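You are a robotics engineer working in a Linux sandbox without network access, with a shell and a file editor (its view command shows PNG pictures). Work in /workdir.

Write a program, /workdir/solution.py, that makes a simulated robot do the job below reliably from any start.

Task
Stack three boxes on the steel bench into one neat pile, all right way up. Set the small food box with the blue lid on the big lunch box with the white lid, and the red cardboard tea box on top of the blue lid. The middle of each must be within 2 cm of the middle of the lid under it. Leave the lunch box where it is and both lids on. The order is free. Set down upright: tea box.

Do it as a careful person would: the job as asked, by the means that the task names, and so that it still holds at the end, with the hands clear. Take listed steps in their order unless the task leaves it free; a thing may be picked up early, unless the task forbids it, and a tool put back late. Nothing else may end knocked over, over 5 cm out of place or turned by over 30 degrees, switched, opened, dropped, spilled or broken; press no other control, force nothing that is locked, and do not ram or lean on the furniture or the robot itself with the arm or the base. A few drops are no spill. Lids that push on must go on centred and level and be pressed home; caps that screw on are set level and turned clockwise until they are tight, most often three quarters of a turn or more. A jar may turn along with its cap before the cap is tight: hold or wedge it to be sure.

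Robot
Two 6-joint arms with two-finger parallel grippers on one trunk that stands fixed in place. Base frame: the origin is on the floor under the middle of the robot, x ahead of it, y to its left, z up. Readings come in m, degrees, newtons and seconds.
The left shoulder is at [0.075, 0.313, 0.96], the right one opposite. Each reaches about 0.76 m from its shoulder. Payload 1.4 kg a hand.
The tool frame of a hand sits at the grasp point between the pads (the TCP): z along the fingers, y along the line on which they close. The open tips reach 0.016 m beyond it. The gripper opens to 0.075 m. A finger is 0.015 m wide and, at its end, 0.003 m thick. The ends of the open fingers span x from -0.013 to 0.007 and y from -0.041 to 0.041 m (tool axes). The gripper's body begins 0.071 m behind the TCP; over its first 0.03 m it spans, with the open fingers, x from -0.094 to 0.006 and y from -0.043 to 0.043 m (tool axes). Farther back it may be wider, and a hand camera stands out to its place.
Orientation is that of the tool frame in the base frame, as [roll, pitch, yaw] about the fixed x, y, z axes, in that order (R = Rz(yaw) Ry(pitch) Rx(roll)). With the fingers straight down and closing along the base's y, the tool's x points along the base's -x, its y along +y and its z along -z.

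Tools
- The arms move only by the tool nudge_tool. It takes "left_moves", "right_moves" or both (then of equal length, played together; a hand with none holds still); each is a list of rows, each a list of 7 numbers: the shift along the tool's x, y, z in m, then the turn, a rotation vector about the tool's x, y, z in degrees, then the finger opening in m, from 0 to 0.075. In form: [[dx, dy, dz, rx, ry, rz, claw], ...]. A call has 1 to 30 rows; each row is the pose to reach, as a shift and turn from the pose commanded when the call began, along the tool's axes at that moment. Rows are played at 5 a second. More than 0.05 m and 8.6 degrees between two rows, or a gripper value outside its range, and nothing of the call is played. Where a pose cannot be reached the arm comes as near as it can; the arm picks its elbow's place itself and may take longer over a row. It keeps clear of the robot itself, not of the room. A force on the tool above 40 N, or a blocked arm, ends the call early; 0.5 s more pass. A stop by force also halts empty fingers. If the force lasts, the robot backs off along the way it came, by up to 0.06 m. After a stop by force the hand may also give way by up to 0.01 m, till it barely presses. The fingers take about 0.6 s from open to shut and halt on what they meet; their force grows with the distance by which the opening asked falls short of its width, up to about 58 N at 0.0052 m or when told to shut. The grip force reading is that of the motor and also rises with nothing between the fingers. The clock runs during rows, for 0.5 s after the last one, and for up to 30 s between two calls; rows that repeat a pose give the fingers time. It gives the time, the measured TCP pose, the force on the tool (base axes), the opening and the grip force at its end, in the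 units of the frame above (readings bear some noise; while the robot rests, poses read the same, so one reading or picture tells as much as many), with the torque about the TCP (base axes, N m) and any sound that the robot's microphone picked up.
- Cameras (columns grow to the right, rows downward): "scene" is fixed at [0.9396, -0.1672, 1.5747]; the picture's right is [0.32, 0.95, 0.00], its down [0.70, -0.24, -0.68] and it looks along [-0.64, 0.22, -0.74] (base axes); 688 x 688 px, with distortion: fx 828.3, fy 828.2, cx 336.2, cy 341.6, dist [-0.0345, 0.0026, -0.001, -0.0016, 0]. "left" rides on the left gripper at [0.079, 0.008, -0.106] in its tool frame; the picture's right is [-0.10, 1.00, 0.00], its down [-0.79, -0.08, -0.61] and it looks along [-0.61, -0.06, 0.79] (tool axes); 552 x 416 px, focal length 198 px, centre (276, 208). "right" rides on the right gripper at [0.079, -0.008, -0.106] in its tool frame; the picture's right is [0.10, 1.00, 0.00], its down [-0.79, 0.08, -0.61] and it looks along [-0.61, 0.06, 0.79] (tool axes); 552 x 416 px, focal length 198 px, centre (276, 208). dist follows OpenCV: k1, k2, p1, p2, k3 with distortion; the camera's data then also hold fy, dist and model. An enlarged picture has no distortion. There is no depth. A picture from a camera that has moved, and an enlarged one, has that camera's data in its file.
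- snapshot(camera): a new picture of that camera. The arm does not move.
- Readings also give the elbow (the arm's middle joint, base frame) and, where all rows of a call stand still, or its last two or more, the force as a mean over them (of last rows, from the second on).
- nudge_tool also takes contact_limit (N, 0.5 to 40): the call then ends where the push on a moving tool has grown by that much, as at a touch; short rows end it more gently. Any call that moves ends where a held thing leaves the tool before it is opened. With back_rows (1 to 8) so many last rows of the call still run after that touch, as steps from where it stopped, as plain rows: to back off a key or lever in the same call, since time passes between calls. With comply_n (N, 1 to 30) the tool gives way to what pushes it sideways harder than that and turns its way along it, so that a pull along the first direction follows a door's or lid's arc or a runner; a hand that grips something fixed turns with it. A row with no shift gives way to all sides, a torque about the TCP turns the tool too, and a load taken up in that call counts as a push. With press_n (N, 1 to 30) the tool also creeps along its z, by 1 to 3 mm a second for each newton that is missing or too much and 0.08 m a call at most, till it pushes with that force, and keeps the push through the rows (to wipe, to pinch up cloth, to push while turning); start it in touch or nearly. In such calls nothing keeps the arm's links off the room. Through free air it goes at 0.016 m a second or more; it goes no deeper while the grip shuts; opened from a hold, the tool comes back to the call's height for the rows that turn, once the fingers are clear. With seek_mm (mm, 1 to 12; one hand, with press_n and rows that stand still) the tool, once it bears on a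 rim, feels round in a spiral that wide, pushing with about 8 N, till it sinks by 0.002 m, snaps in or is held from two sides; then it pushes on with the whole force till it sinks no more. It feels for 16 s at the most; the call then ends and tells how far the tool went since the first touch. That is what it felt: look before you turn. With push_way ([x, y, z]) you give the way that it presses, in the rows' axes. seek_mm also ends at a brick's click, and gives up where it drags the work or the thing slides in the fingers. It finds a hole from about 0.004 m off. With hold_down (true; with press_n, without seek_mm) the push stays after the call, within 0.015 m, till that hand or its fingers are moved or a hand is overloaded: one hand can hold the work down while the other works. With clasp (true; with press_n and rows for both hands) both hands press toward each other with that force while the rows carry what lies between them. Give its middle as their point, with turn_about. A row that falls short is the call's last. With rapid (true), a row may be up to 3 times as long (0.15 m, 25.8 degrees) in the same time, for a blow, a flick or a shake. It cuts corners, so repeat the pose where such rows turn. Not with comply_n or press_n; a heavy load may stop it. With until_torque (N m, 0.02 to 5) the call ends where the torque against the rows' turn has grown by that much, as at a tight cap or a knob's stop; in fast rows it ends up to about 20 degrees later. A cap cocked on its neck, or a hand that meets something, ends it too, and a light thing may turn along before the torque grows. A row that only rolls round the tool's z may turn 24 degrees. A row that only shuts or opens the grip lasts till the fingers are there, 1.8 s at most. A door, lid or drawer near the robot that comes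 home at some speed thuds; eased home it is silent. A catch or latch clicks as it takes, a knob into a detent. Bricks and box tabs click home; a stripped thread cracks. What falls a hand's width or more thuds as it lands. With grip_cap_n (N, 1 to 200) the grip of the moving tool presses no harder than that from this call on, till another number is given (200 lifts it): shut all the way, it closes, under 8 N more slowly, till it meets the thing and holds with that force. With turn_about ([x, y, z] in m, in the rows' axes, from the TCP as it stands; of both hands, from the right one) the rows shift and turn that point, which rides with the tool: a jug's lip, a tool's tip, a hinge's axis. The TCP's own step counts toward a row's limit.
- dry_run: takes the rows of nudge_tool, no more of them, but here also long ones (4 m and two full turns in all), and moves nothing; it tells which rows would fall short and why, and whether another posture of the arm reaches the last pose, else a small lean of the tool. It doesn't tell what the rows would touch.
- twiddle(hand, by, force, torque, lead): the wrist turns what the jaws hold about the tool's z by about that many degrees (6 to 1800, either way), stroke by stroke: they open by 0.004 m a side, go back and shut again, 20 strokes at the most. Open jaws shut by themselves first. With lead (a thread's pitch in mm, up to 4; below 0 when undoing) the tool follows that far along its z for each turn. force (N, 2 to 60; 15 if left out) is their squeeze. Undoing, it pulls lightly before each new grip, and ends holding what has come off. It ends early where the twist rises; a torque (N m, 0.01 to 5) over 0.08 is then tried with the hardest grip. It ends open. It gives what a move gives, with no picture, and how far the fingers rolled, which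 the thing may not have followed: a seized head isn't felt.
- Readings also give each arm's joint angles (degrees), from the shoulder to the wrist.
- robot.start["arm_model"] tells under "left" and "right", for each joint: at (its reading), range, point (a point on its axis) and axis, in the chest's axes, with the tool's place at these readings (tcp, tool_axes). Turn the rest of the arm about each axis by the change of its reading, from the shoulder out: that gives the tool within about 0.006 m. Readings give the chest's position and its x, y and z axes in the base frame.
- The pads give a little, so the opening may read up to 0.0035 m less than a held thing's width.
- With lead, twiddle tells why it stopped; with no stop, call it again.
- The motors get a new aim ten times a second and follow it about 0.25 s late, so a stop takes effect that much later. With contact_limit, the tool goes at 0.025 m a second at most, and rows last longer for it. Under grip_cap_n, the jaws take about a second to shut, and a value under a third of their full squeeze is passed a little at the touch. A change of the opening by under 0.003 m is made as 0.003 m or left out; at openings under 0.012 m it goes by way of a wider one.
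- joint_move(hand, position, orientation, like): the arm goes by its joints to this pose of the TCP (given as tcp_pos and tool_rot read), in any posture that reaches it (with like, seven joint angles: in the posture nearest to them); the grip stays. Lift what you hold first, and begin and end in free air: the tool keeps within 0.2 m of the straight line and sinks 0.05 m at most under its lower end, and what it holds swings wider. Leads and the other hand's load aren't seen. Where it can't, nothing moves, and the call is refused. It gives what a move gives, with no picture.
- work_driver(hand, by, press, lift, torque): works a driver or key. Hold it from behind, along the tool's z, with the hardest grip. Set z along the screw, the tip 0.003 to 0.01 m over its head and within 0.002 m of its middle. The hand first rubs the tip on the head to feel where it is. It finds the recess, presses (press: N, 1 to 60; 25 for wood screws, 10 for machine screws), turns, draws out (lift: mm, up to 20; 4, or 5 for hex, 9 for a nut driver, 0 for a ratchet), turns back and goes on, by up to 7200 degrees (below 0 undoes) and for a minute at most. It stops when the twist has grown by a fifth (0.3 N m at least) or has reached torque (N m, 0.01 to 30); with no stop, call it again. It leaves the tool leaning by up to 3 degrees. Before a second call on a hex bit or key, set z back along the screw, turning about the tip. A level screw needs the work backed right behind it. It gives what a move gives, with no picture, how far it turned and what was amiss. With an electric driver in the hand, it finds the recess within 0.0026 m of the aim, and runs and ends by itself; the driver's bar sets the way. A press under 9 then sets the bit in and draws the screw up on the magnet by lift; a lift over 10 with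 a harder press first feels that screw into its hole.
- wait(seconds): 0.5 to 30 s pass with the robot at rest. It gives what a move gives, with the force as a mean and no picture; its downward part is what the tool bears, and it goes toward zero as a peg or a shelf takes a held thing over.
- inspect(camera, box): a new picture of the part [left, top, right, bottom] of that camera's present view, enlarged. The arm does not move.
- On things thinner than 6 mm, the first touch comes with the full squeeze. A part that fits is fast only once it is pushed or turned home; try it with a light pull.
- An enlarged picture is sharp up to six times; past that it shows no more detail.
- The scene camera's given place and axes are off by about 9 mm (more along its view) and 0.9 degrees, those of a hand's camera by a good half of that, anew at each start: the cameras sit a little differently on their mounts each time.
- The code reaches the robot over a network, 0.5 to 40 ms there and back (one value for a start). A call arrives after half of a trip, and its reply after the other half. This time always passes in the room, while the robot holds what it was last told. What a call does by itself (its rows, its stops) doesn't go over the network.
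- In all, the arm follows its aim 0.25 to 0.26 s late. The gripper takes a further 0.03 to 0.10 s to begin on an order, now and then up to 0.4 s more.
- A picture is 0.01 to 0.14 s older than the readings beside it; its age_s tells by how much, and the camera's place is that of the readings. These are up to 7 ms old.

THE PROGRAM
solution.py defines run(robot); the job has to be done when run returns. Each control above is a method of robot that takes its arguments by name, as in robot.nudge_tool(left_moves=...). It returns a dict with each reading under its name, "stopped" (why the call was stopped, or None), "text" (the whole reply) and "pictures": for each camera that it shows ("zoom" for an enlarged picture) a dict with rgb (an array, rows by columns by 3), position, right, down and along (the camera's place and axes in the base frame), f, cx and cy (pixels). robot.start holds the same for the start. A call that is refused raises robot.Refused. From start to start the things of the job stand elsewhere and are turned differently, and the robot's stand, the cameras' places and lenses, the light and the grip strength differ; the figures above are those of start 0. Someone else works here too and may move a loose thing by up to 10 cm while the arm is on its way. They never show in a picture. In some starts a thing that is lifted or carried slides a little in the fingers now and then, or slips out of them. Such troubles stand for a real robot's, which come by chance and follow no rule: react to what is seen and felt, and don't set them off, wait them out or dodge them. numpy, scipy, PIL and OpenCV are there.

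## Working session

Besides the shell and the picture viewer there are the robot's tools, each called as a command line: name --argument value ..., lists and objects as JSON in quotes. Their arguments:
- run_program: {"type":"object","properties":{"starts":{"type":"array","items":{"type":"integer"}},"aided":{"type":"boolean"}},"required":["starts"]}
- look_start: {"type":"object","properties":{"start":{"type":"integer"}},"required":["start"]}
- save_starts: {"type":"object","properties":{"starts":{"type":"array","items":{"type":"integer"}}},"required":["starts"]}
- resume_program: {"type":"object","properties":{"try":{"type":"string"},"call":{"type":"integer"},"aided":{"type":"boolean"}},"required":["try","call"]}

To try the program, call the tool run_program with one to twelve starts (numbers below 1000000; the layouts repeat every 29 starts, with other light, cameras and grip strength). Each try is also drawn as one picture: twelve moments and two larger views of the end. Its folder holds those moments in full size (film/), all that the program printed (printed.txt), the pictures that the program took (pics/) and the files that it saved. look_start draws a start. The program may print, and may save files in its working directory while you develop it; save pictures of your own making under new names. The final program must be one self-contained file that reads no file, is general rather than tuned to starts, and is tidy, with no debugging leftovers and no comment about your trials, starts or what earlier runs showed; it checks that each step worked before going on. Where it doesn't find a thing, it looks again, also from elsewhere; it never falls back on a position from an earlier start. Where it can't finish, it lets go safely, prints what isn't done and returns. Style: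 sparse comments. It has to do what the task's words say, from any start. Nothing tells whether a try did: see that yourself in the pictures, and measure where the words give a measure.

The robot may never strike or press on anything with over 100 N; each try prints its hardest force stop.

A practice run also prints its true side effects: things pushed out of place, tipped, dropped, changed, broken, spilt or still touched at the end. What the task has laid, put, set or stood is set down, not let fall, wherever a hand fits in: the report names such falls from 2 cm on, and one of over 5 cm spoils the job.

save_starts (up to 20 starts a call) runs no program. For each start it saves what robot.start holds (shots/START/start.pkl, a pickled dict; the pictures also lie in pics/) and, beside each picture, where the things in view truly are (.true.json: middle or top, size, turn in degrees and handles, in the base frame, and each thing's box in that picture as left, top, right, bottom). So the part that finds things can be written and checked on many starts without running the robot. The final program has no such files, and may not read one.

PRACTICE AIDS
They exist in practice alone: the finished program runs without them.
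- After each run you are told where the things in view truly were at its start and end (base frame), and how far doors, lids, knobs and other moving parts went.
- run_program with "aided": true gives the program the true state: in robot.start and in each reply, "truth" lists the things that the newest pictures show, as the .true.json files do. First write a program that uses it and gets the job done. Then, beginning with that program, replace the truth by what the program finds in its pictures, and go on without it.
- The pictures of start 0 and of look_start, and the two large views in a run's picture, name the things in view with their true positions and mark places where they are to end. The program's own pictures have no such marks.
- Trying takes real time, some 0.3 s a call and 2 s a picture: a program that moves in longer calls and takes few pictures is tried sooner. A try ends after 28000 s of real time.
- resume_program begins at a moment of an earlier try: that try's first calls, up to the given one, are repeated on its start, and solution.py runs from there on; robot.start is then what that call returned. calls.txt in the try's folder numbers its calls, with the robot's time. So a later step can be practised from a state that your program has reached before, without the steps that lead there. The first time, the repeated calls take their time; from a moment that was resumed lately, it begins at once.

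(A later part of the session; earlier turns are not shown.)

```bash
cd /workdir && cat > show_truth.py <<'E'
import json,sys,pickle,glob,numpy as np,os
oth=set()
for s in range(40):
    if not os.path.exists(f'shots/{s}/start.pkl'): continue
    th={}
    for c in ['scene','left','right']:
        for t in json.load(open(f'shots/{s}/pics/000_{c}.true.json'))['things']:
            k=t['name']
            if 'size' not in t: oth.add(str(t)); continue
            if k=='lid': k='lid%.2f'%t['size'][0]
            if k not in('food box','lunch box','tea box'): oth.add(k);continue
            th[k]=t
    d=pickle.load(open(f'shots/{s}/start.pkl','rb'))
    print(s,'cam',d['pictures']['scene']['position'],d['pictures']['scene']['along'],d['pictures']['scene']['f'],d['pictures']['scene']['rgb'].shape[:2],d['left_tcp_pos'],d['left_tool_rot'],d['right_tcp_pos'],d['right_tool_rot'])
    print('    ',' | '.join(f"{k} {th[k]['centre']} {th[k]['size'][0]} {th[k]['yaw']} {th[k]['tilt']}" for k in sorted(th)))
print(oth)
E
python3 show_truth.py
```

```text
0 cam [ 0.9396 -0.1672  1.5747] [-0.6401  0.2199 -0.7362] 828.3 (688, 688) [0.2403, 0.4892, 1.0303] [179.2, 0.0, -179.9] [0.2528, -0.1029, 1.0306] [-179.3, -0.1, -179.7]
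     food box [0.48, 0.22, 0.83] 0.162 -90.0 0 | lunch box [0.49, -0.01, 0.831] 0.192 -90.0 0 | tea box [0.509, -0.169, 0.839] 0.14 0.0 0
1 cam [0.5248 0.6817 1.6325] [-0.1727 -0.6763 -0.7161] 844.9 (688, 688) [0.2539, 0.4765, 1.03] [179.2, 0.0, -179.9] [0.2484, -0.1148, 1.0318] [-179.9, 0.2, -179.9]
     food box [0.48, 0.22, 0.83] 0.162 -90.0 0 | lunch box [0.49, -0.01, 0.831] 0.192 -90.0 0 | tea box [0.478, -0.315, 0.839] 0.14 0.0 0
2 cam [0.4888 0.9615 1.8336] [-0.1334 -0.7168 -0.6844] 895.5 (688, 688) [0.2446, 0.4787, 1.0291] [179.3, -0.1, 180.0] [0.2528, -0.1047, 1.0318] [179.8, 0.4, 180.0]
     food box [0.43, 0.22, 0.83] 0.162 -90.0 0 | lunch box [0.44, -0.01, 0.831] 0.192 -90.0 0 | tea box [0.407, -0.264, 0.839] 0.14 0.0 0
3 cam [ 0.3631 -0.5987  1.5088] [ 0.0065  0.735  -0.678 ] 721.2 (688, 688) [0.2447, 0.4788, 1.0298] [179.4, -0.2, -179.9] [0.3073, -0.3027, 0.8847] [-179.6, 0.5, 180.0]
     food box [0.48, 0.22, 0.83] 0.162 -90.0 0 | lunch box [0.49, -0.01, 0.831] 0.192 -90.0 0 | tea box [0.47, -0.247, 0.839] 0.14 0.0 0
4 cam [0.487  0.5956 1.7115] [-0.1295 -0.5908 -0.7964] 820.3 (688, 688) [0.2523, 0.4781, 1.0305] [179.5, 0.0, -179.9] [0.3983, -0.2992, 0.8846] [-179.5, 0.3, -179.4]
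     food box [0.48, 0.22, 0.83] 0.162 -90.0 0 | lunch box [0.49, -0.01, 0.831] 0.192 -90.0 0 | tea box [0.491, -0.295, 0.839] 0.14 0.0 0
5 cam [0.8236 0.1206 1.6971] [-0.5642 -0.141  -0.8135] 830.6 (688, 688) [0.2356, 0.4912, 1.0299] [179.3, -0.2, -179.8] [0.3974, -0.3013, 0.8844] [-179.7, 0.0, -179.7]
     food box [0.43, 0.22, 0.83] 0.162 -90.0 0 | lunch box [0.44, -0.01, 0.831] 0.192 -90.0 0 | tea box [0.382, -0.176, 0.839] 0.14 0.0 0
6 cam [ 0.3721 -0.572   1.5876] [-0.0684  0.6396 -0.7656] 669.2 (688, 688) [0.2495, 0.4764, 1.0247] [179.0, 0.2, 179.8] [0.3028, -0.2999, 0.8844] [-179.7, -0.7, -179.5]
     food box [0.48, 0.22, 0.83] 0.162 -90.0 0 | lunch box [0.49, -0.01, 0.831] 0.192 -90.0 0 | tea box [0.426, -0.291, 0.839] 0.14 0.0 0
7 cam [0.5474 0.6505 1.6373] [-0.1919 -0.6342 -0.749 ] 895.5 (688, 688) [0.2379, 0.4839, 1.0315] [178.9, 0.2, -179.9] [0.3964, -0.3004, 0.8843] [-179.6, -0.2, -179.5]
     food box [0.48, 0.22, 0.83] 0.162 -90.0 0 | lunch box [0.49, -0.01, 0.831] 0.192 -90.0 0 | tea box [0.479, -0.185, 0.839] 0.14 0.0 0
8 cam [0.5925 0.5667 1.6933] [-0.2362 -0.5454 -0.8042] 772.2 (688, 688) [0.2327, 0.4952, 1.0315] [179.2, -0.1, -179.9] [0.3078, -0.3004, 0.8844] [179.8, 0.5, -180.0]
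     food box [0.48, 0.27, 0.83] 0.162 -90.0 0 | lunch box [0.49, 0.04, 0.831] 0.192 -90.0 0 | tea box [0.481, -0.25, 0.839] 0.14 0.0 0
9 cam [ 0.1046 -0.6371  1.9759] [ 0.2268  0.5297 -0.8173] 895.5 (688, 688) [0.2348, 0.494, 1.0306] [179.3, -0.2, -179.8] [0.3986, -0.3003, 0.8856] [-179.5, 0.5, -179.5]
     food box [0.48, 0.27, 0.83] 0.162 -90.0 0 | lunch box [0.49, 0.04, 0.831] 0.192 -90.0 0 | tea box [0.408, -0.271, 0.839] 0.14 3.0 0
10 cam [0.357  0.7229 1.5957] [ 0.0096 -0.7005 -0.7136] 838.7 (688, 688) [0.2264, 0.4987, 1.0306] [179.2, -0.2, -179.8] [0.3987, -0.3006, 0.8844] [179.7, 0.5, 180.0]
     food box [0.48, 0.27, 0.83] 0.162 -90.0 0 | lunch box [0.49, 0.04, 0.831] 0.192 -90.0 0 | tea box [0.457, -0.2, 0.839] 0.14 0.0 0
11 cam [ 0.832  -0.2607  1.5396] [-0.602   0.3061 -0.7375] 719.7 (688, 688) [0.3057, 0.1579, 1.032] [-177.5, 4.5, -179.8] [0.3974, -0.3026, 0.8852] [-179.6, 0.2, -180.0]
     food box [0.43, 0.22, 0.83] 0.162 -90.0 0 | lunch box [0.44, -0.01, 0.831] 0.192 -90.0 0 | tea box [0.44, -0.215, 0.839] 0.14 0.0 0
12 cam [0.6711 0.5855 1.5119] [-0.3214 -0.6142 -0.7208] 752.6 (688, 688) [0.3135, 0.2355, 1.0309] [-179.7, -0.8, 180.0] [0.3993, -0.3005, 0.8849] [179.6, 0.6, 180.0]
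     food box [0.53, 0.27, 0.83] 0.162 -90.0 0 | lunch box [0.54, 0.04, 0.831] 0.192 -90.0 0 | tea box [0.49, -0.176, 0.839] 0.14 0.0 0
13 cam [0.41   0.9725 1.8235] [-0.0697 -0.722  -0.6883] 895.5 (688, 688) [0.237, 0.4905, 1.0297] [179.3, -0.2, -179.9] [0.3986, -0.2997, 0.8844] [-179.7, 0.3, -179.5]
     food box [0.43, 0.22, 0.83] 0.162 -90.0 0 | lunch box [0.44, -0.01, 0.831] 0.192 -90.0 0 | tea box [0.366, -0.186, 0.839] 0.14 0.0 0
14 cam [0.2906 0.6614 1.6387] [ 0.082  -0.6615 -0.7455] 895.5 (688, 688) [0.2378, 0.4869, 1.029] [179.5, -0.3, 180.0] [0.2555, -0.0951, 1.031] [179.3, 0.2, 180.0]
     food box [0.48, 0.22, 0.83] 0.162 -90.0 0 | lunch box [0.49, -0.01, 0.831] 0.192 -90.0 0 | tea box [0.442, -0.176, 0.839] 0.14 0.0 0
15 cam [0.5836 0.7885 1.5047] [-0.2219 -0.7491 -0.6242] 895.5 (688, 688) [0.2246, 0.5006, 1.0311] [179.3, -0.1, -179.9] [0.3981, -0.3, 0.8845] [-179.6, 0.2, -179.5]
     food box [0.48, 0.27, 0.83] 0.162 -90.0 0 | lunch box [0.49, 0.04, 0.831] 0.192 -90.0 0 | tea box [0.493, -0.171, 0.839] 0.14 0.0 0
16 cam [ 0.5466 -1.0867  2.179 ] [-0.1141  0.6403 -0.7596] 895.5 (688, 688) [0.2532, 0.4758, 1.03] [179.3, -0.3, -179.8] [0.3942, -0.2996, 0.8846] [-179.6, -0.8, -179.5]
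     food box [0.48, 0.22, 0.83] 0.162 -90.0 0 | lunch box [0.49, -0.01, 0.831] 0.192 -90.0 0 | tea box [0.505, -0.318, 0.839] 0.14 0.0 0
17 cam [0.666  0.5429 1.7183] [-0.2829 -0.5084 -0.8133] 777.1 (688, 688) [0.2325, 0.4935, 1.0322] [179.3, 0.0, -179.7] [0.3991, -0.3007, 0.8857] [-179.6, 0.6, -179.6]
     food box [0.53, 0.27, 0.83] 0.162 -90.0 0 | lunch box [0.54, 0.04, 0.831] 0.192 -90.0 0 | tea box [0.452, -0.224, 0.839] 0.14 0.0 0
18 cam [0.9163 0.2421 1.6803] [-0.5843 -0.2086 -0.7842] 880.7 (688, 688) [0.2225, 0.5014, 1.0311] [179.4, -0.1, -179.9] [0.3989, -0.3008, 0.8849] [179.7, 0.5, -180.0]
     food box [0.48, 0.27, 0.83] 0.162 -90.0 0 | lunch box [0.49, 0.04, 0.831] 0.192 -90.0 0 | tea box [0.485, -0.15, 0.839] 0.14 0.0 0
19 cam [0.6466 0.693  1.5315] [-0.3277 -0.6923 -0.6429] 895.5 (688, 688) [0.2414, 0.4867, 1.0305] [179.4, 0.0, -179.8] [0.3986, -0.3026, 0.8844] [-179.6, 0.3, -179.9]
     food box [0.43, 0.22, 0.83] 0.162 -90.0 0 | lunch box [0.44, -0.01, 0.831] 0.192 -90.0 0 | tea box [0.459, -0.209, 0.839] 0.14 0.0 0
20 cam [0.4473 0.6861 1.6308] [-0.1453 -0.678  -0.7206] 862.2 (688, 688) [0.246, 0.4772, 1.0319] [179.0, 0.5, -179.8] [0.3954, -0.3007, 0.8857] [179.7, -0.3, -180.0]
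     food box [0.43, 0.22, 0.83] 0.162 -90.0 0 | lunch box [0.44, -0.01, 0.831] 0.192 -90.0 0 | tea box [0.428, -0.272, 0.839] 0.14 1.0 0
21 cam [0.7056 0.7045 1.5157] [-0.3433 -0.6959 -0.6307] 895.5 (688, 688) [0.2373, 0.4883, 1.03] [179.3, 0.0, 180.0] [0.3972, -0.2997, 0.8845] [-179.6, 0.0, -179.5]
     food box [0.48, 0.22, 0.83] 0.162 -90.0 0 | lunch box [0.49, -0.01, 0.831] 0.192 -90.0 0 | tea box [0.494, -0.16, 0.839] 0.14 0.0 0
23 cam [0.3972 0.6284 1.6567] [-0.0428 -0.6618 -0.7484] 895.5 (688, 688) [0.262, 0.4681, 1.0304] [179.2, 0.0, -179.9] [0.2457, -0.1207, 1.0321] [-179.9, 0.3, 180.0]
     food box [0.48, 0.17, 0.83] 0.162 -90.0 0 | lunch box [0.49, -0.06, 0.831] 0.192 -90.0 0 | tea box [0.398, -0.254, 0.839] 0.14 0.0 0
24 cam [0.4709 0.6762 1.6197] [-0.1183 -0.6677 -0.735 ] 895.5 (688, 688) [0.2395, 0.4831, 1.0295] [179.4, -0.1, -179.9] [0.3976, -0.3029, 0.8846] [-179.7, 0.1, -180.0]
     food box [0.48, 0.22, 0.83] 0.162 -90.0 0 | lunch box [0.49, -0.01, 0.831] 0.192 -90.0 0 | tea box [0.469, -0.196, 0.839] 0.14 0.0 0
25 cam [0.2838 0.9694 1.8532] [ 0.0771 -0.7074 -0.7026] 895.5 (688, 688) [0.2317, 0.5001, 1.0298] [179.3, -0.2, -179.8] [0.3982, -0.2992, 0.8846] [-179.7, 0.2, -179.5]
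     food box [0.48, 0.27, 0.83] 0.162 -90.0 0 | lunch box [0.49, 0.04, 0.831] 0.192 -90.0 0 | tea box [0.508, -0.225, 0.839] 0.14 0.0 0
27 cam [ 0.8915 -0.1302  1.6997] [-0.617   0.0397 -0.786 ] 706.8 (688, 688) [0.2726, 0.4495, 1.0292] [179.3, 0.1, -179.8] [0.2835, -0.1786, 1.0322] [-179.8, 0.4, -180.0]
     food box [0.43, 0.17, 0.83] 0.162 -90.0 0 | lunch box [0.44, -0.06, 0.831] 0.192 -90.0 0 | tea box [0.396, -0.387, 0.839] 0.14 0.0 0
28 cam [ 0.8068 -0.4932  1.4934] [-0.5689  0.4903 -0.6602] 670.7 (688, 688) [0.2648, 0.4584, 1.0297] [179.3, 0.1, -179.9] [0.2906, -0.1649, 1.0318] [180.0, 0.4, -179.9]
     food box [0.48, 0.17, 0.83] 0.162 -90.0 0 | lunch box [0.49, -0.06, 0.831] 0.192 -90.0 0 | tea box [0.387, -0.31, 0.839] 0.14 0.0 0
29 cam [ 0.4793 -0.402   1.7089] [-0.1345  0.4754 -0.8694] 793.4 (688, 688) [0.2375, 0.4853, 1.0293] [179.2, -0.1, -179.8] [0.3951, -0.3032, 0.8858] [-179.6, -0.5, -180.0]
     food box [0.48, 0.22, 0.83] 0.162 -90.0 0 | lunch box [0.49, -0.01, 0.831] 0.192 -90.0 0 | tea box [0.509, -0.169, 0.839] 0.14 0.0 0
30 cam [0.5823 0.6845 1.6108] [-0.2271 -0.6788 -0.6983] 864.5 (688, 688) [0.2517, 0.4732, 1.0281] [179.3, -0.1, -179.8] [0.2504, -0.1096, 1.032] [180.0, 0.3, -179.8]
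     food box [0.48, 0.22, 0.83] 0.162 -90.0 0 | lunch box [0.49, -0.01, 0.831] 0.192 -90.0 0 | tea box [0.478, -0.315, 0.839] 0.14 0.0 0
31 cam [0.6144 0.5974 1.6352] [-0.3151 -0.5996 -0.7357] 857.2 (688, 688) [0.243, 0.4777, 1.032] [179.0, 0.4, -180.0] [0.398, -0.3025, 0.8846] [-179.8, 0.3, 179.9]
     food box [0.43, 0.22, 0.83] 0.162 -90.0 0 | lunch box [0.44, -0.01, 0.831] 0.192 -90.0 0 | tea box [0.407, -0.272, 0.839] 0.14 0.0 0
32 cam [0.7518 0.9833 1.7215] [-0.2915 -0.7379 -0.6087] 895.5 (688, 688) [0.2473, 0.4822, 1.0309] [179.4, 0.0, -179.9] [0.3073, -0.3025, 0.8847] [-179.6, 0.5, -180.0]
     food box [0.48, 0.22, 0.83] 0.162 -90.0 0 | lunch box [0.49, -0.01, 0.831] 0.192 -90.0 0 | tea box [0.47, -0.247, 0.839] 0.14 0.0 0
33 cam [0.7559 0.5978 1.6143] [-0.3845 -0.6017 -0.7   ] 895.5 (688, 688) [0.2496, 0.4741, 1.0302] [179.4, -0.1, -179.9] [0.398, -0.3016, 0.885] [-179.5, 0.4, -179.8]
     food box [0.48, 0.22, 0.83] 0.162 -90.0 0 | lunch box [0.49, -0.01, 0.831] 0.192 -90.0 0 | tea box [0.491, -0.295, 0.839] 0.14 0.0 0
34 cam [0.6955 0.3551 1.579 ] [-0.4737 -0.4067 -0.7811] 816.2 (688, 688) [0.2795, 0.1799, 1.032] [-179.6, -0.2, 179.9] [0.3971, -0.3007, 0.8848] [179.7, 0.1, -179.9]
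     food box [0.43, 0.22, 0.83] 0.162 -90.0 0 | lunch box [0.44, -0.01, 0.831] 0.192 -90.0 0 | tea box [0.382, -0.176, 0.839] 0.14 0.0 0
35 cam [0.3217 0.7156 1.5876] [ 0.0496 -0.7542 -0.6547] 895.5 (688, 688) [0.2568, 0.4837, 1.0282] [178.2, 1.2, 179.9] [0.2484, -0.1079, 1.0313] [-179.7, -0.7, -179.8]
     food box [0.48, 0.22, 0.83] 0.162 -90.0 0 | lunch box [0.49, -0.01, 0.831] 0.192 -90.0 0 | tea box [0.426, -0.291, 0.839] 0.14 0.0 0
36 cam [0.4302 0.8428 1.4199] [-0.0405 -0.8515 -0.5228] 895.5 (688, 688) [0.2384, 0.4843, 1.0298] [179.1, 0.0, -179.9] [0.3965, -0.3001, 0.8845] [-179.6, -0.2, -179.5]
     food box [0.48, 0.22, 0.83] 0.162 -90.0 0 | lunch box [0.49, -0.01, 0.831] 0.192 -90.0 0 | tea box [0.479, -0.185, 0.839] 0.14 0.0 0
37 cam [ 0.8416 -0.2891  1.6323] [-0.4838  0.3648 -0.7955] 731.8 (688, 688) [0.2326, 0.4948, 1.0311] [179.2, -0.1, -179.9] [0.3066, -0.3004, 0.8847] [-179.6, 0.3, -179.6]
     food box [0.48, 0.27, 0.83] 0.162 -90.0 0 | lunch box [0.49, 0.04, 0.831] 0.192 -90.0 0 | tea box [0.481, -0.25, 0.839] 0.14 0.0 0
38 cam [0.5835 1.1305 1.6292] [-0.1682 -0.8292 -0.533 ] 895.5 (688, 688) [0.235, 0.4937, 1.0308] [179.3, -0.1, -179.8] [0.3982, -0.303, 0.8858] [-179.5, 0.5, -179.9]
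     food box [0.48, 0.27, 0.83] 0.162 -90.0 0 | lunch box [0.49, 0.04, 0.831] 0.192 -90.0 0 | tea box [0.409, -0.274, 0.839] 0.14 3.0 0
39 cam [0.6251 0.6763 1.3905] [-0.3253 -0.7356 -0.5942] 803.7 (688, 688) [0.3081, 0.2455, 1.0321] [-179.5, 0.0, -180.0] [0.3987, -0.3005, 0.8843] [179.7, 0.5, -180.0]
     food box [0.48, 0.27, 0.83] 0.162 -90.0 0 | lunch box [0.49, 0.04, 0.831] 0.192 -90.0 0 | tea box [0.457, -0.2, 0.839] 0.14 0.0 0
{"{'name': 'toaster cancel button', 'centre': [0.75, -0.13, 0.838], 'handles': [[0.749, -0.13, 0.838]], 'moves': 'slides', 'axis': [1.0, 0.0, 0.0], 'now': -0.0, 'shut_open': [0.0, 0.002], 'box': [579, 379, 586, 387]}", 'toaster', "{'name': 'toaster browning dial', 'centre': [0.747, -0.24, 0.838], 'handles': [[0.746, -0.24, 0.838]], 'moves': 'turns', 'axis': [1.0, 0.0, 0.0], 'pivot': [0.753, -0.24, 0.838], 'now': 100.0, 'shut_open': [0.0, 250.0], 'box': [523, 505, 531, 519]}", "{'name': 'toaster browning dial', 'centre': [0.747, -0.24, 0.838], 'handles': [[0.746, -0.24, 0.838]], 'moves': 'turns', 'axis': [1.0, 0.0, 0.0], 'pivot': [0.753, -0.24, 0.838], 'now': 100.0, 'shut_open': [0.0, 250.0], 'box': [-21, 278, -10, 298]}", "{'name': 'top bench unit drawer', 'centre': [0.647, -0.022, 0.688], 'handles': [[0.34, -0.022, 0.705]], 'moves': 'slides', 'axis': [-1.0, 0.0, 0.0], 'now': 0.0, 'shut_open': [0.0, 0.605], 'box': [0, 157, 243, 192]}", "{'name': 'toaster lever', 'centre': [0.806, -0.21, 0.926], 'handles': [[0.687, -0.21, 0.963]], 'moves': 'slides', 'axis': [0.0, 0.0, -1.0], 'now': -0.0, 'shut_open': [0.0, 0.076]}", "{'name': 'toaster cancel button', 'centre': [0.75, -0.13, 0.838], 'handles': [[0.749, -0.13, 0.838]], 'moves': 'slides', 'axis': [1.0, 0.0, 0.0], 'now': -0.0, 'shut_open': [0.0, 0.002]}", "{'name': 'toaster cancel button', 'centre':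 [0.75, -0.18, 0.838], 'handles': [[0.749, -0.18, 0.838]], 'moves': 'slides', 'axis': [1.0, 0.0, 0.0], 'now': -0.0, 'shut_open': [0.0, 0.002], 'box': [-21, 437, -16, 449]}", "{'name': 'toaster browning dial', 'centre': [0.747, -0.19, 0.838], 'handles': [[0.746, -0.19, 0.838]], 'moves': 'turns', 'axis': [1.0, 0.0, 0.0], 'pivot': [0.753, -0.19, 0.838], 'now': 100.0, 'shut_open': [0.0, 250.0], 'box': [-9, 294, 4, 313]}", "{'name': 'toaster browning dial', 'centre': [0.747, -0.19, 0.838], 'handles': [[0.746, -0.19, 0.838]], 'moves': 'turns', 'axis': [1.0, 0.0, 0.0], 'pivot': [0.753, -0.19, 0.838], 'now': 100.0, 'shut_open': [0.0, 250.0], 'box': [67, 326, 75, 341]}", "{'name': 'toaster lever', 'centre': [0.806, -0.21, 0.926], 'handles': [[0.687, -0.21, 0.963]], 'moves': 'slides', 'axis': [0.0, 0.0, -1.0], 'now': -0.0, 'shut_open': [0.0, 0.076], 'box': [124, 327, 142, 335]}", "{'name': 'top bench unit drawer', 'centre': [0.647, -0.022, 0.688], 'handles': [[0.34, -0.022, 0.705]], 'moves': 'slides', 'axis': [-1.0, 0.0, 0.0], 'now': 0.0, 'shut_open': [0.0, 0.605], 'box': [434, 74, 552, 88]}", "{'name': 'toaster lever', 'centre': [0.806, -0.21, 0.926], 'handles': [[0.687, -0.21, 0.963]], 'moves': 'slides', 'axis': [0.0, 0.0, -1.0], 'now': -0.0, 'shut_open': [0.0, 0.076], 'box': [110, 347, 131, 357]}", "{'name': 'toaster cancel button', 'centre': [0.8, -0.13, 0.838], 'handles': [[0.799, -0.13, 0.838]], 'moves': 'slides', 'axis': [1.0, 0.0, 0.0], 'now': -0.0, 'shut_open': [0.0, 0.002]}", "{'name': 'top bench unit drawer', 'centre': [0.647, -0.022, 0.688], 'handles': [[0.34, -0.022, 0.705]], 'moves': 'slides', 'axis': [-1.0, 0.0, 0.0], 'now': 0.0, 'shut_open': [0.0, 0.605], 'box': [0, 160, 251, 187]}", "{'name': 'top bench unit drawer', 'centre': [0.597, -0.022, 0.688], 'handles': [[0.29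, -0.022, 0.705]], 'moves': 'slides', 'axis': [-1.0, 0.0, 0.0], 'now': 0.0, 'shut_open': [0.0, 0.605], 'box': [7, 144, 235, 171]}", "{'name': 'top bench unit drawer', 'centre': [0.647, -0.022, 0.688], 'handles': [[0.34, -0.022, 0.705]], 'moves': 'slides', 'axis': [-1.0, 0.0, 0.0], 'now': 0.0, 'shut_open': [0.0, 0.605], 'box': [0, 153, 239, 186]}", 'mug', "{'name': 'top bench unit drawer', 'centre': [0.647, -0.022, 0.688], 'handles': [[0.34, -0.022, 0.705]], 'moves': 'slides', 'axis': [-1.0, 0.0, 0.0], 'now': 0.0, 'shut_open': [0.0, 0.605], 'box': [393, 679, 412, 697]}", "{'name': 'toaster lever', 'centre': [0.806, -0.21, 0.926], 'handles': [[0.687, -0.21, 0.963]], 'moves': 'slides', 'axis': [0.0, 0.0, -1.0], 'now': -0.0, 'shut_open': [0.0, 0.076], 'box': [330, 403, 340, 416]}", "{'name': 'toaster browning dial', 'centre': [0.697, -0.24, 0.838], 'handles': [[0.696, -0.24, 0.838]], 'moves': 'turns', 'axis': [1.0, 0.0, 0.0], 'pivot': [0.703, -0.24, 0.838], 'now': 100.0, 'shut_open': [0.0, 250.0], 'box': [111, 267, 120, 281]}", "{'name': 'top bench unit drawer', 'centre': [0.647, -0.022, 0.688], 'handles': [[0.34, -0.022, 0.705]], 'moves': 'slides', 'axis': [-1.0, 0.0, 0.0], 'now': 0.0, 'shut_open': [0.0, 0.605], 'box': [0, 152, 234, 186]}", "{'name': 'toaster browning dial', 'centre': [0.747, -0.24, 0.838], 'handles': [[0.746, -0.24, 0.838]], 'moves': 'turns', 'axis': [1.0, 0.0, 0.0], 'pivot': [0.753, -0.24, 0.838], 'now': 100.0, 'shut_open': [0.0, 250.0]}", "{'name': 'toaster cancel button', 'centre': [0.75, -0.13, 0.838], 'handles': [[0.749, -0.13, 0.838]], 'moves': 'slides', 'axis': [1.0, 0.0, 0.0], 'now': -0.0, 'shut_open': [0.0, 0.002], 'box': [120, 301, 125, 308]}", "{'name': 'toaster browning dial', 'centre': [0.697, -0.24, 0.838], 'handles': [[0.696, -0.24, 0.838]],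 'moves': 'turns', 'axis': [1.0, 0.0, 0.0], 'pivot': [0.703, -0.24, 0.838], 'now': 100.0, 'shut_open': [0.0, 250.0], 'box': [5, 282, 18, 300]}", 'teaspoon', "{'name': 'sponge', 'centre': [0.62, 0.265, 0.816], 'corners': [[0.667, 0.291, 0.803], [0.578, 0.299, 0.803], [0.573, 0.239, 0.803], [0.662, 0.231, 0.817]], 'top_z': 0.832, 'box': [603, 560, 676, 626]}", "{'name': 'toaster cancel button', 'centre': [0.7, -0.18, 0.838], 'handles': [[0.699, -0.18, 0.838]], 'moves': 'slides', 'axis': [1.0, 0.0, 0.0], 'now': -0.0, 'shut_open': [0.0, 0.002], 'box': [107, 293, 111, 300]}", "{'name': 'toaster lever', 'centre': [0.806, -0.21, 0.926], 'handles': [[0.687, -0.21, 0.963]], 'moves': 'slides', 'axis': [0.0, 0.0, -1.0], 'now': -0.0, 'shut_open': [0.0, 0.076], 'box': [297, 688, 328, 700]}", "{'name': 'toaster cancel button', 'centre': [0.75, -0.13, 0.838], 'handles': [[0.749, -0.13, 0.838]], 'moves': 'slides', 'axis': [1.0, 0.0, 0.0], 'now': -0.0, 'shut_open': [0.0, 0.002], 'box': [64, 349, 69, 356]}", "{'name': 'top bench unit drawer', 'centre': [0.647, -0.022, 0.688], 'handles': [[0.34, -0.022, 0.705]], 'moves': 'slides', 'axis': [-1.0, 0.0, 0.0], 'now': 0.0, 'shut_open': [0.0, 0.605], 'box': [507, 676, 526, 697]}", "{'name': 'sponge', 'centre': [0.62, 0.315, 0.816], 'corners': [[0.667, 0.341, 0.803], [0.578, 0.349, 0.803], [0.573, 0.289, 0.803], [0.662, 0.281, 0.817]], 'top_z': 0.832, 'box': [331, 236, 342, 269]}", "{'name': 'toaster cancel button', 'centre': [0.7, -0.18, 0.838], 'handles': [[0.699, -0.18, 0.838]], 'moves': 'slides', 'axis': [1.0, 0.0, 0.0], 'now': -0.0, 'shut_open': [0.0, 0.002], 'box': [4, 317, 10, 327]}", "{'name': 'toaster lever', 'centre': [0.806, -0.21, 0.926], 'handles': [[0.687, -0.21, 0.963]], 'moves': 'slides', 'axis': [0.0, 0.0, -1.0], 'now': -0.0, 'shut_open':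 [0.0, 0.076], 'box': [12, 358, 33, 366]}", "{'name': 'sponge', 'centre': [0.62, 0.315, 0.816], 'corners': [[0.667, 0.341, 0.803], [0.578, 0.349, 0.803], [0.573, 0.289, 0.803], [0.662, 0.281, 0.817]], 'top_z': 0.832, 'box': [640, 418, 694, 510]}", "{'name': 'toaster cancel button', 'centre': [0.75, -0.18, 0.838], 'handles': [[0.749, -0.18, 0.838]], 'moves': 'slides', 'axis': [1.0, 0.0, 0.0], 'now': -0.0, 'shut_open': [0.0, 0.002], 'box': [-21, 316, -15, 327]}", "{'name': 'toaster cancel button', 'centre': [0.75, -0.18, 0.838], 'handles': [[0.749, -0.18, 0.838]], 'moves': 'slides', 'axis': [1.0, 0.0, 0.0], 'now': -0.0, 'shut_open': [0.0, 0.002], 'box': [618, 635, 626, 648]}", 'handleless tea cup', "{'name': 'toaster browning dial', 'centre': [0.747, -0.24, 0.838], 'handles': [[0.746, -0.24, 0.838]], 'moves': 'turns', 'axis': [1.0, 0.0, 0.0], 'pivot': [0.753, -0.24, 0.838], 'now': 100.0, 'shut_open': [0.0, 250.0], 'box': [605, 687, 622, 695]}", "{'name': 'top bench unit drawer', 'centre': [0.647, -0.022, 0.688], 'handles': [[0.34, -0.022, 0.705]], 'moves': 'slides', 'axis': [-1.0, 0.0, 0.0], 'now': 0.0, 'shut_open': [0.0, 0.605], 'box': [0, 157, 248, 185]}", "{'name': 'top bench unit drawer', 'centre': [0.647, -0.022, 0.688], 'handles': [[0.34, -0.022, 0.705]], 'moves': 'slides', 'axis': [-1.0, 0.0, 0.0], 'now': 0.0, 'shut_open': [0.0, 0.605]}", "{'name': 'top bench unit drawer', 'centre': [0.647, -0.022, 0.688], 'handles': [[0.34, -0.022, 0.705]], 'moves': 'slides', 'axis': [-1.0, 0.0, 0.0], 'now': 0.0, 'shut_open': [0.0, 0.605], 'box': [0, 161, 246, 197]}", "{'name': 'sponge', 'centre': [0.62, 0.315, 0.816], 'corners': [[0.667, 0.341, 0.803], [0.578, 0.349, 0.803], [0.573, 0.289, 0.803], [0.662, 0.281, 0.817]], 'top_z': 0.832, 'box': [326, 254, 330, 271]}", "{'name': 'toaster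 cancel button', 'centre': [0.75, -0.18, 0.838], 'handles': [[0.749, -0.18, 0.838]], 'moves': 'slides', 'axis': [1.0, 0.0, 0.0], 'now': -0.0, 'shut_open': [0.0, 0.002], 'box': [4, 296, 10, 306]}", "{'name': 'top bench unit drawer', 'centre': [0.597, -0.022, 0.688], 'handles': [[0.29, -0.022, 0.705]], 'moves': 'slides', 'axis': [-1.0, 0.0, 0.0], 'now': 0.0, 'shut_open': [0.0, 0.605], 'box': [118, 102, 221, 120]}", "{'name': 'top bench unit drawer', 'centre': [0.597, -0.022, 0.688], 'handles': [[0.29, -0.022, 0.705]], 'moves': 'slides', 'axis': [-1.0, 0.0, 0.0], 'now': 0.0, 'shut_open': [0.0, 0.605], 'box': [11, 144, 238, 173]}", "{'name': 'toaster browning dial', 'centre': [0.747, -0.24, 0.838], 'handles': [[0.746, -0.24, 0.838]], 'moves': 'turns', 'axis': [1.0, 0.0, 0.0], 'pivot': [0.753, -0.24, 0.838], 'now': 100.0, 'shut_open': [0.0, 250.0], 'box': [81, 299, 93, 317]}", "{'name': 'sponge', 'centre': [0.67, 0.365, 0.816], 'corners': [[0.717, 0.391, 0.803], [0.628, 0.399, 0.803], [0.623, 0.339, 0.803], [0.712, 0.331, 0.817]], 'top_z': 0.832, 'box': [542, 348, 552, 364]}", "{'name': 'toaster browning dial', 'centre': [0.747, -0.19, 0.838], 'handles': [[0.746, -0.19, 0.838]], 'moves': 'turns', 'axis': [1.0, 0.0, 0.0], 'pivot': [0.753, -0.19, 0.838], 'now': 100.0, 'shut_open': [0.0, 250.0], 'box': [59, 255, 72, 271]}", "{'name': 'top bench unit drawer', 'centre': [0.597, -0.022, 0.688], 'handles': [[0.29, -0.022, 0.705]], 'moves': 'slides', 'axis': [-1.0, 0.0, 0.0], 'now': 0.0, 'shut_open': [0.0, 0.605], 'box': [136, 114, 230, 129]}", "{'name': 'top bench unit drawer', 'centre': [0.647, -0.022, 0.688], 'handles': [[0.34, -0.022, 0.705]], 'moves': 'slides', 'axis': [-1.0, 0.0, 0.0], 'now': 0.0, 'shut_open': [0.0, 0.605], 'box': [419, 80, 552, 95]}", "{'name': 'toaster lever',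 'centre': [0.806, -0.21, 0.926], 'handles': [[0.687, -0.21, 0.963]], 'moves': 'slides', 'axis': [0.0, 0.0, -1.0], 'now': -0.0, 'shut_open': [0.0, 0.076], 'box': [6, 350, 27, 358]}", "{'name': 'toaster lever', 'centre': [0.806, -0.21, 0.926], 'handles': [[0.687, -0.21, 0.963]], 'moves': 'slides', 'axis': [0.0, 0.0, -1.0], 'now': -0.0, 'shut_open': [0.0, 0.076], 'box': [0, 335, 19, 342]}", "{'name': 'toaster browning dial', 'centre': [0.697, -0.24, 0.838], 'handles': [[0.696, -0.24, 0.838]], 'moves': 'turns', 'axis': [1.0, 0.0, 0.0], 'pivot': [0.703, -0.24, 0.838], 'now': 100.0, 'shut_open': [0.0, 250.0]}", "{'name': 'toaster browning dial', 'centre': [0.747, -0.24, 0.838], 'handles': [[0.746, -0.24, 0.838]], 'moves': 'turns', 'axis': [1.0, 0.0, 0.0], 'pivot': [0.753, -0.24, 0.838], 'now': 100.0, 'shut_open': [0.0, 250.0], 'box': [675, 561, 692, 583]}", 'teapot lid', "{'name': 'toaster cancel button', 'centre': [0.75, -0.13, 0.838], 'handles': [[0.749, -0.13, 0.838]], 'moves': 'slides', 'axis': [1.0, 0.0, 0.0], 'now': -0.0, 'shut_open': [0.0, 0.002], 'box': [48, 286, 55, 295]}", "{'name': 'top bench unit drawer', 'centre': [0.597, -0.022, 0.688], 'handles': [[0.29, -0.022, 0.705]], 'moves': 'slides', 'axis': [-1.0, 0.0, 0.0], 'now': 0.0, 'shut_open': [0.0, 0.605], 'box': [349, 596, 364, 641]}", "{'name': 'top bench unit drawer', 'centre': [0.597, -0.022, 0.688], 'handles': [[0.29, -0.022, 0.705]], 'moves': 'slides', 'axis': [-1.0, 0.0, 0.0], 'now': 0.0, 'shut_open': [0.0, 0.605], 'box': [0, 132, 234, 162]}", "{'name': 'toaster cancel button', 'centre': [0.75, -0.18, 0.838], 'handles': [[0.749, -0.18, 0.838]], 'moves': 'slides', 'axis': [1.0, 0.0, 0.0], 'now': -0.0, 'shut_open': [0.0, 0.002], 'box': [44, 314, 50, 324]}", "{'name': 'toaster cancel button', 'centre': [0.7, -0.18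, 0.838], 'handles': [[0.699, -0.18, 0.838]], 'moves': 'slides', 'axis': [1.0, 0.0, 0.0], 'now': -0.0, 'shut_open': [0.0, 0.002]}", "{'name': 'top bench unit drawer', 'centre': [0.597, -0.022, 0.688], 'handles': [[0.29, -0.022, 0.705]], 'moves': 'slides', 'axis': [-1.0, 0.0, 0.0], 'now': 0.0, 'shut_open': [0.0, 0.605], 'box': [0, 143, 231, 173]}", "{'name': 'sponge', 'centre': [0.62, 0.315, 0.816], 'corners': [[0.667, 0.341, 0.803], [0.578, 0.349, 0.803], [0.573, 0.289, 0.803], [0.662, 0.281, 0.817]], 'top_z': 0.832}", "{'name': 'top bench unit drawer', 'centre': [0.597, -0.022, 0.688], 'handles': [[0.29, -0.022, 0.705]], 'moves': 'slides', 'axis': [-1.0, 0.0, 0.0], 'now': 0.0, 'shut_open': [0.0, 0.605]}", 'lid0.17', "{'name': 'sponge', 'centre': [0.67, 0.365, 0.816], 'corners': [[0.717, 0.391, 0.803], [0.628, 0.399, 0.803], [0.623, 0.339, 0.803], [0.712, 0.331, 0.817]], 'top_z': 0.832}", "{'name': 'top bench unit drawer', 'centre': [0.647, -0.022, 0.688], 'handles': [[0.34, -0.022, 0.705]], 'moves': 'slides', 'axis': [-1.0, 0.0, 0.0], 'now': 0.0, 'shut_open': [0.0, 0.605], 'box': [430, 79, 552, 91]}", "{'name': 'toaster browning dial', 'centre': [0.747, -0.24, 0.838], 'handles': [[0.746, -0.24, 0.838]], 'moves': 'turns', 'axis': [1.0, 0.0, 0.0], 'pivot': [0.753, -0.24, 0.838], 'now': 100.0, 'shut_open': [0.0, 250.0], 'box': [51, 332, 60, 346]}", 'measuring jug', "{'name': 'toaster cancel button', 'centre': [0.75, -0.13, 0.838], 'handles': [[0.749, -0.13, 0.838]], 'moves': 'slides', 'axis': [1.0, 0.0, 0.0], 'now': -0.0, 'shut_open': [0.0, 0.002], 'box': [-9, 327, -3, 337]}", "{'name': 'toaster cancel button', 'centre': [0.8, -0.13, 0.838], 'handles': [[0.799, -0.13, 0.838]], 'moves': 'slides', 'axis': [1.0, 0.0, 0.0], 'now': -0.0, 'shut_open': [0.0, 0.002], 'box': [-24,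 411, -18, 421]}", "{'name': 'toaster lever', 'centre': [0.806, -0.21, 0.926], 'handles': [[0.687, -0.21, 0.963]], 'moves': 'slides', 'axis': [0.0, 0.0, -1.0], 'now': -0.0, 'shut_open': [0.0, 0.076], 'box': [8, 340, 29, 348]}", "{'name': 'sponge', 'centre': [0.62, 0.265, 0.816], 'corners': [[0.667, 0.291, 0.803], [0.578, 0.299, 0.803], [0.573, 0.239, 0.803], [0.662, 0.231, 0.817]], 'top_z': 0.832, 'box': [416, 261, 468, 295]}", "{'name': 'toaster lever', 'centre': [0.806, -0.21, 0.926], 'handles': [[0.687, -0.21, 0.963]], 'moves': 'slides', 'axis': [0.0, 0.0, -1.0], 'now': -0.0, 'shut_open': [0.0, 0.076], 'box': [97, 220, 112, 237]}", "{'name': 'sponge', 'centre': [0.67, 0.365, 0.816], 'corners': [[0.717, 0.391, 0.803], [0.628, 0.399, 0.803], [0.623, 0.339, 0.803], [0.712, 0.331, 0.817]], 'top_z': 0.832, 'box': [322, 247, 338, 280]}", "{'name': 'top bench unit drawer', 'centre': [0.647, -0.022, 0.688], 'handles': [[0.34, -0.022, 0.705]], 'moves': 'slides', 'axis': [-1.0, 0.0, 0.0], 'now': 0.0, 'shut_open': [0.0, 0.605], 'box': [432, 85, 552, 101]}", "{'name': 'toaster lever', 'centre': [0.806, -0.21, 0.926], 'handles': [[0.687, -0.21, 0.963]], 'moves': 'slides', 'axis': [0.0, 0.0, -1.0], 'now': -0.0, 'shut_open': [0.0, 0.076], 'box': [-21, 223, 0, 246]}", "{'name': 'toaster browning dial', 'centre': [0.747, -0.19, 0.838], 'handles': [[0.746, -0.19, 0.838]], 'moves': 'turns', 'axis': [1.0, 0.0, 0.0], 'pivot': [0.753, -0.19, 0.838], 'now': 100.0, 'shut_open': [0.0, 250.0]}", 'tumbler', "{'name': 'toaster lever', 'centre': [0.806, -0.21, 0.926], 'handles': [[0.687, -0.21, 0.963]], 'moves': 'slides', 'axis': [0.0, 0.0, -1.0], 'now': -0.0, 'shut_open': [0.0, 0.076], 'box': [-10, 599, 35, 630]}", 'lid0.20', "{'name': 'top bench unit drawer', 'centre': [0.647, -0.022, 0.688], 'handles':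 [[0.34, -0.022, 0.705]], 'moves': 'slides', 'axis': [-1.0, 0.0, 0.0], 'now': 0.0, 'shut_open': [0.0, 0.605], 'box': [0, 157, 242, 189]}", "{'name': 'sponge', 'centre': [0.62, 0.265, 0.816], 'corners': [[0.667, 0.291, 0.803], [0.578, 0.299, 0.803], [0.573, 0.239, 0.803], [0.662, 0.231, 0.817]], 'top_z': 0.832, 'box': [235, 251, 239, 276]}", "{'name': 'toaster browning dial', 'centre': [0.747, -0.19, 0.838], 'handles': [[0.746, -0.19, 0.838]], 'moves': 'turns', 'axis': [1.0, 0.0, 0.0], 'pivot': [0.753, -0.19, 0.838], 'now': 100.0, 'shut_open': [0.0, 250.0], 'box': [595, 407, 610, 423]}", 'teapot', "{'name': 'top bench unit drawer', 'centre': [0.647, -0.022, 0.688], 'handles': [[0.34, -0.022, 0.705]], 'moves': 'slides', 'axis': [-1.0, 0.0, 0.0], 'now': 0.0, 'shut_open': [0.0, 0.605], 'box': [0, 161, 245, 195]}", "{'name': 'toaster browning dial', 'centre': [0.747, -0.19, 0.838], 'handles': [[0.746, -0.19, 0.838]], 'moves': 'turns', 'axis': [1.0, 0.0, 0.0], 'pivot': [0.753, -0.19, 0.838], 'now': 100.0, 'shut_open': [0.0, 250.0], 'box': [129, 275, 139, 289]}", "{'name': 'toaster browning dial', 'centre': [0.747, -0.24, 0.838], 'handles': [[0.746, -0.24, 0.838]], 'moves': 'turns', 'axis': [1.0, 0.0, 0.0], 'pivot': [0.753, -0.24, 0.838], 'now': 100.0, 'shut_open': [0.0, 250.0], 'box': [8, 260, 20, 279]}", "{'name': 'toaster cancel button', 'centre': [0.75, -0.18, 0.838], 'handles': [[0.749, -0.18, 0.838]], 'moves': 'slides', 'axis': [1.0, 0.0, 0.0], 'now': -0.0, 'shut_open': [0.0, 0.002], 'box': [72, 325, 78, 335]}", "{'name': 'toaster browning dial', 'centre': [0.747, -0.24, 0.838], 'handles': [[0.746, -0.24, 0.838]], 'moves': 'turns', 'axis': [1.0, 0.0, 0.0], 'pivot': [0.753, -0.24, 0.838], 'now': 100.0, 'shut_open': [0.0, 250.0], 'box': [44, 279, 55, 295]}", "{'name': 'toaster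 cancel button', 'centre': [0.75, -0.18, 0.838], 'handles': [[0.749, -0.18, 0.838]], 'moves': 'slides', 'axis': [1.0, 0.0, 0.0], 'now': -0.0, 'shut_open': [0.0, 0.002], 'box': [529, 480, 532, 487]}", "{'name': 'sponge', 'centre': [0.62, 0.315, 0.816], 'corners': [[0.667, 0.341, 0.803], [0.578, 0.349, 0.803], [0.573, 0.289, 0.803], [0.662, 0.281, 0.817]], 'top_z': 0.832, 'box': [534, 275, 552, 302]}", "{'name': 'top bench unit drawer', 'centre': [0.597, -0.022, 0.688], 'handles': [[0.29, -0.022, 0.705]], 'moves': 'slides', 'axis': [-1.0, 0.0, 0.0], 'now': 0.0, 'shut_open': [0.0, 0.605], 'box': [11, 135, 242, 168]}", "{'name': 'toaster cancel button', 'centre': [0.75, -0.18, 0.838], 'handles': [[0.749, -0.18, 0.838]], 'moves': 'slides', 'axis': [1.0, 0.0, 0.0], 'now': -0.0, 'shut_open': [0.0, 0.002]}"}
```

```bash
cd /workdir && cat > mont.py <<'E'
import sys,cv2,numpy as np,os
def mont(files,out,cols=4,w=460,labels=None):
    ims=[]
    for i,f in enumerate(files):
        im=cv2.imread(f) if isinstance(f,str) else f
        h=int(im.shape[0]*w/im.shape[1]); im=cv2.resize(im,(w,h),interpolation=cv2.INTER_AREA if w<im.shape[1] else cv2.INTER_CUBIC)
        lab=labels[i] if labels else (f[-30:] if isinstance(f,str) else str(i))
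        cv2.putText(im,str(lab),(4,16),0,0.5,(0,255,255),1)
        ims.append(im)
    H=max(i.shape[0] for i in ims)
    rows=(len(ims)+cols-1)//cols
    M=np.zeros((rows*H,cols*w,3),np.uint8)
    for i,im in enumerate(ims):
        M[(i//cols)*H:(i//cols)*H+im.shape[0],(i%cols)*w:(i%cols+1)*w]=im
    cv2.imwrite(out,M)
if __name__=='__main__':
    mont(sys.argv[4:],sys.argv[1],int(sys.argv[2]),int(sys.argv[3]))
E
mkdir -p v; python3 mont.py v/m1.png 4 480 $(for i in 0 1 2 3 4 5 6 7 8 9 10 11; do echo shots/$i/pics/000_scene.png; done); python3 mont.py v/m2.png 4 480 $(for i in 12 13 14 15 16 17 18 19 20 21 23 24 25 27 28 29; do echo shots/$i/pics/000_scene.png; done)
```

```text
(no output)
```

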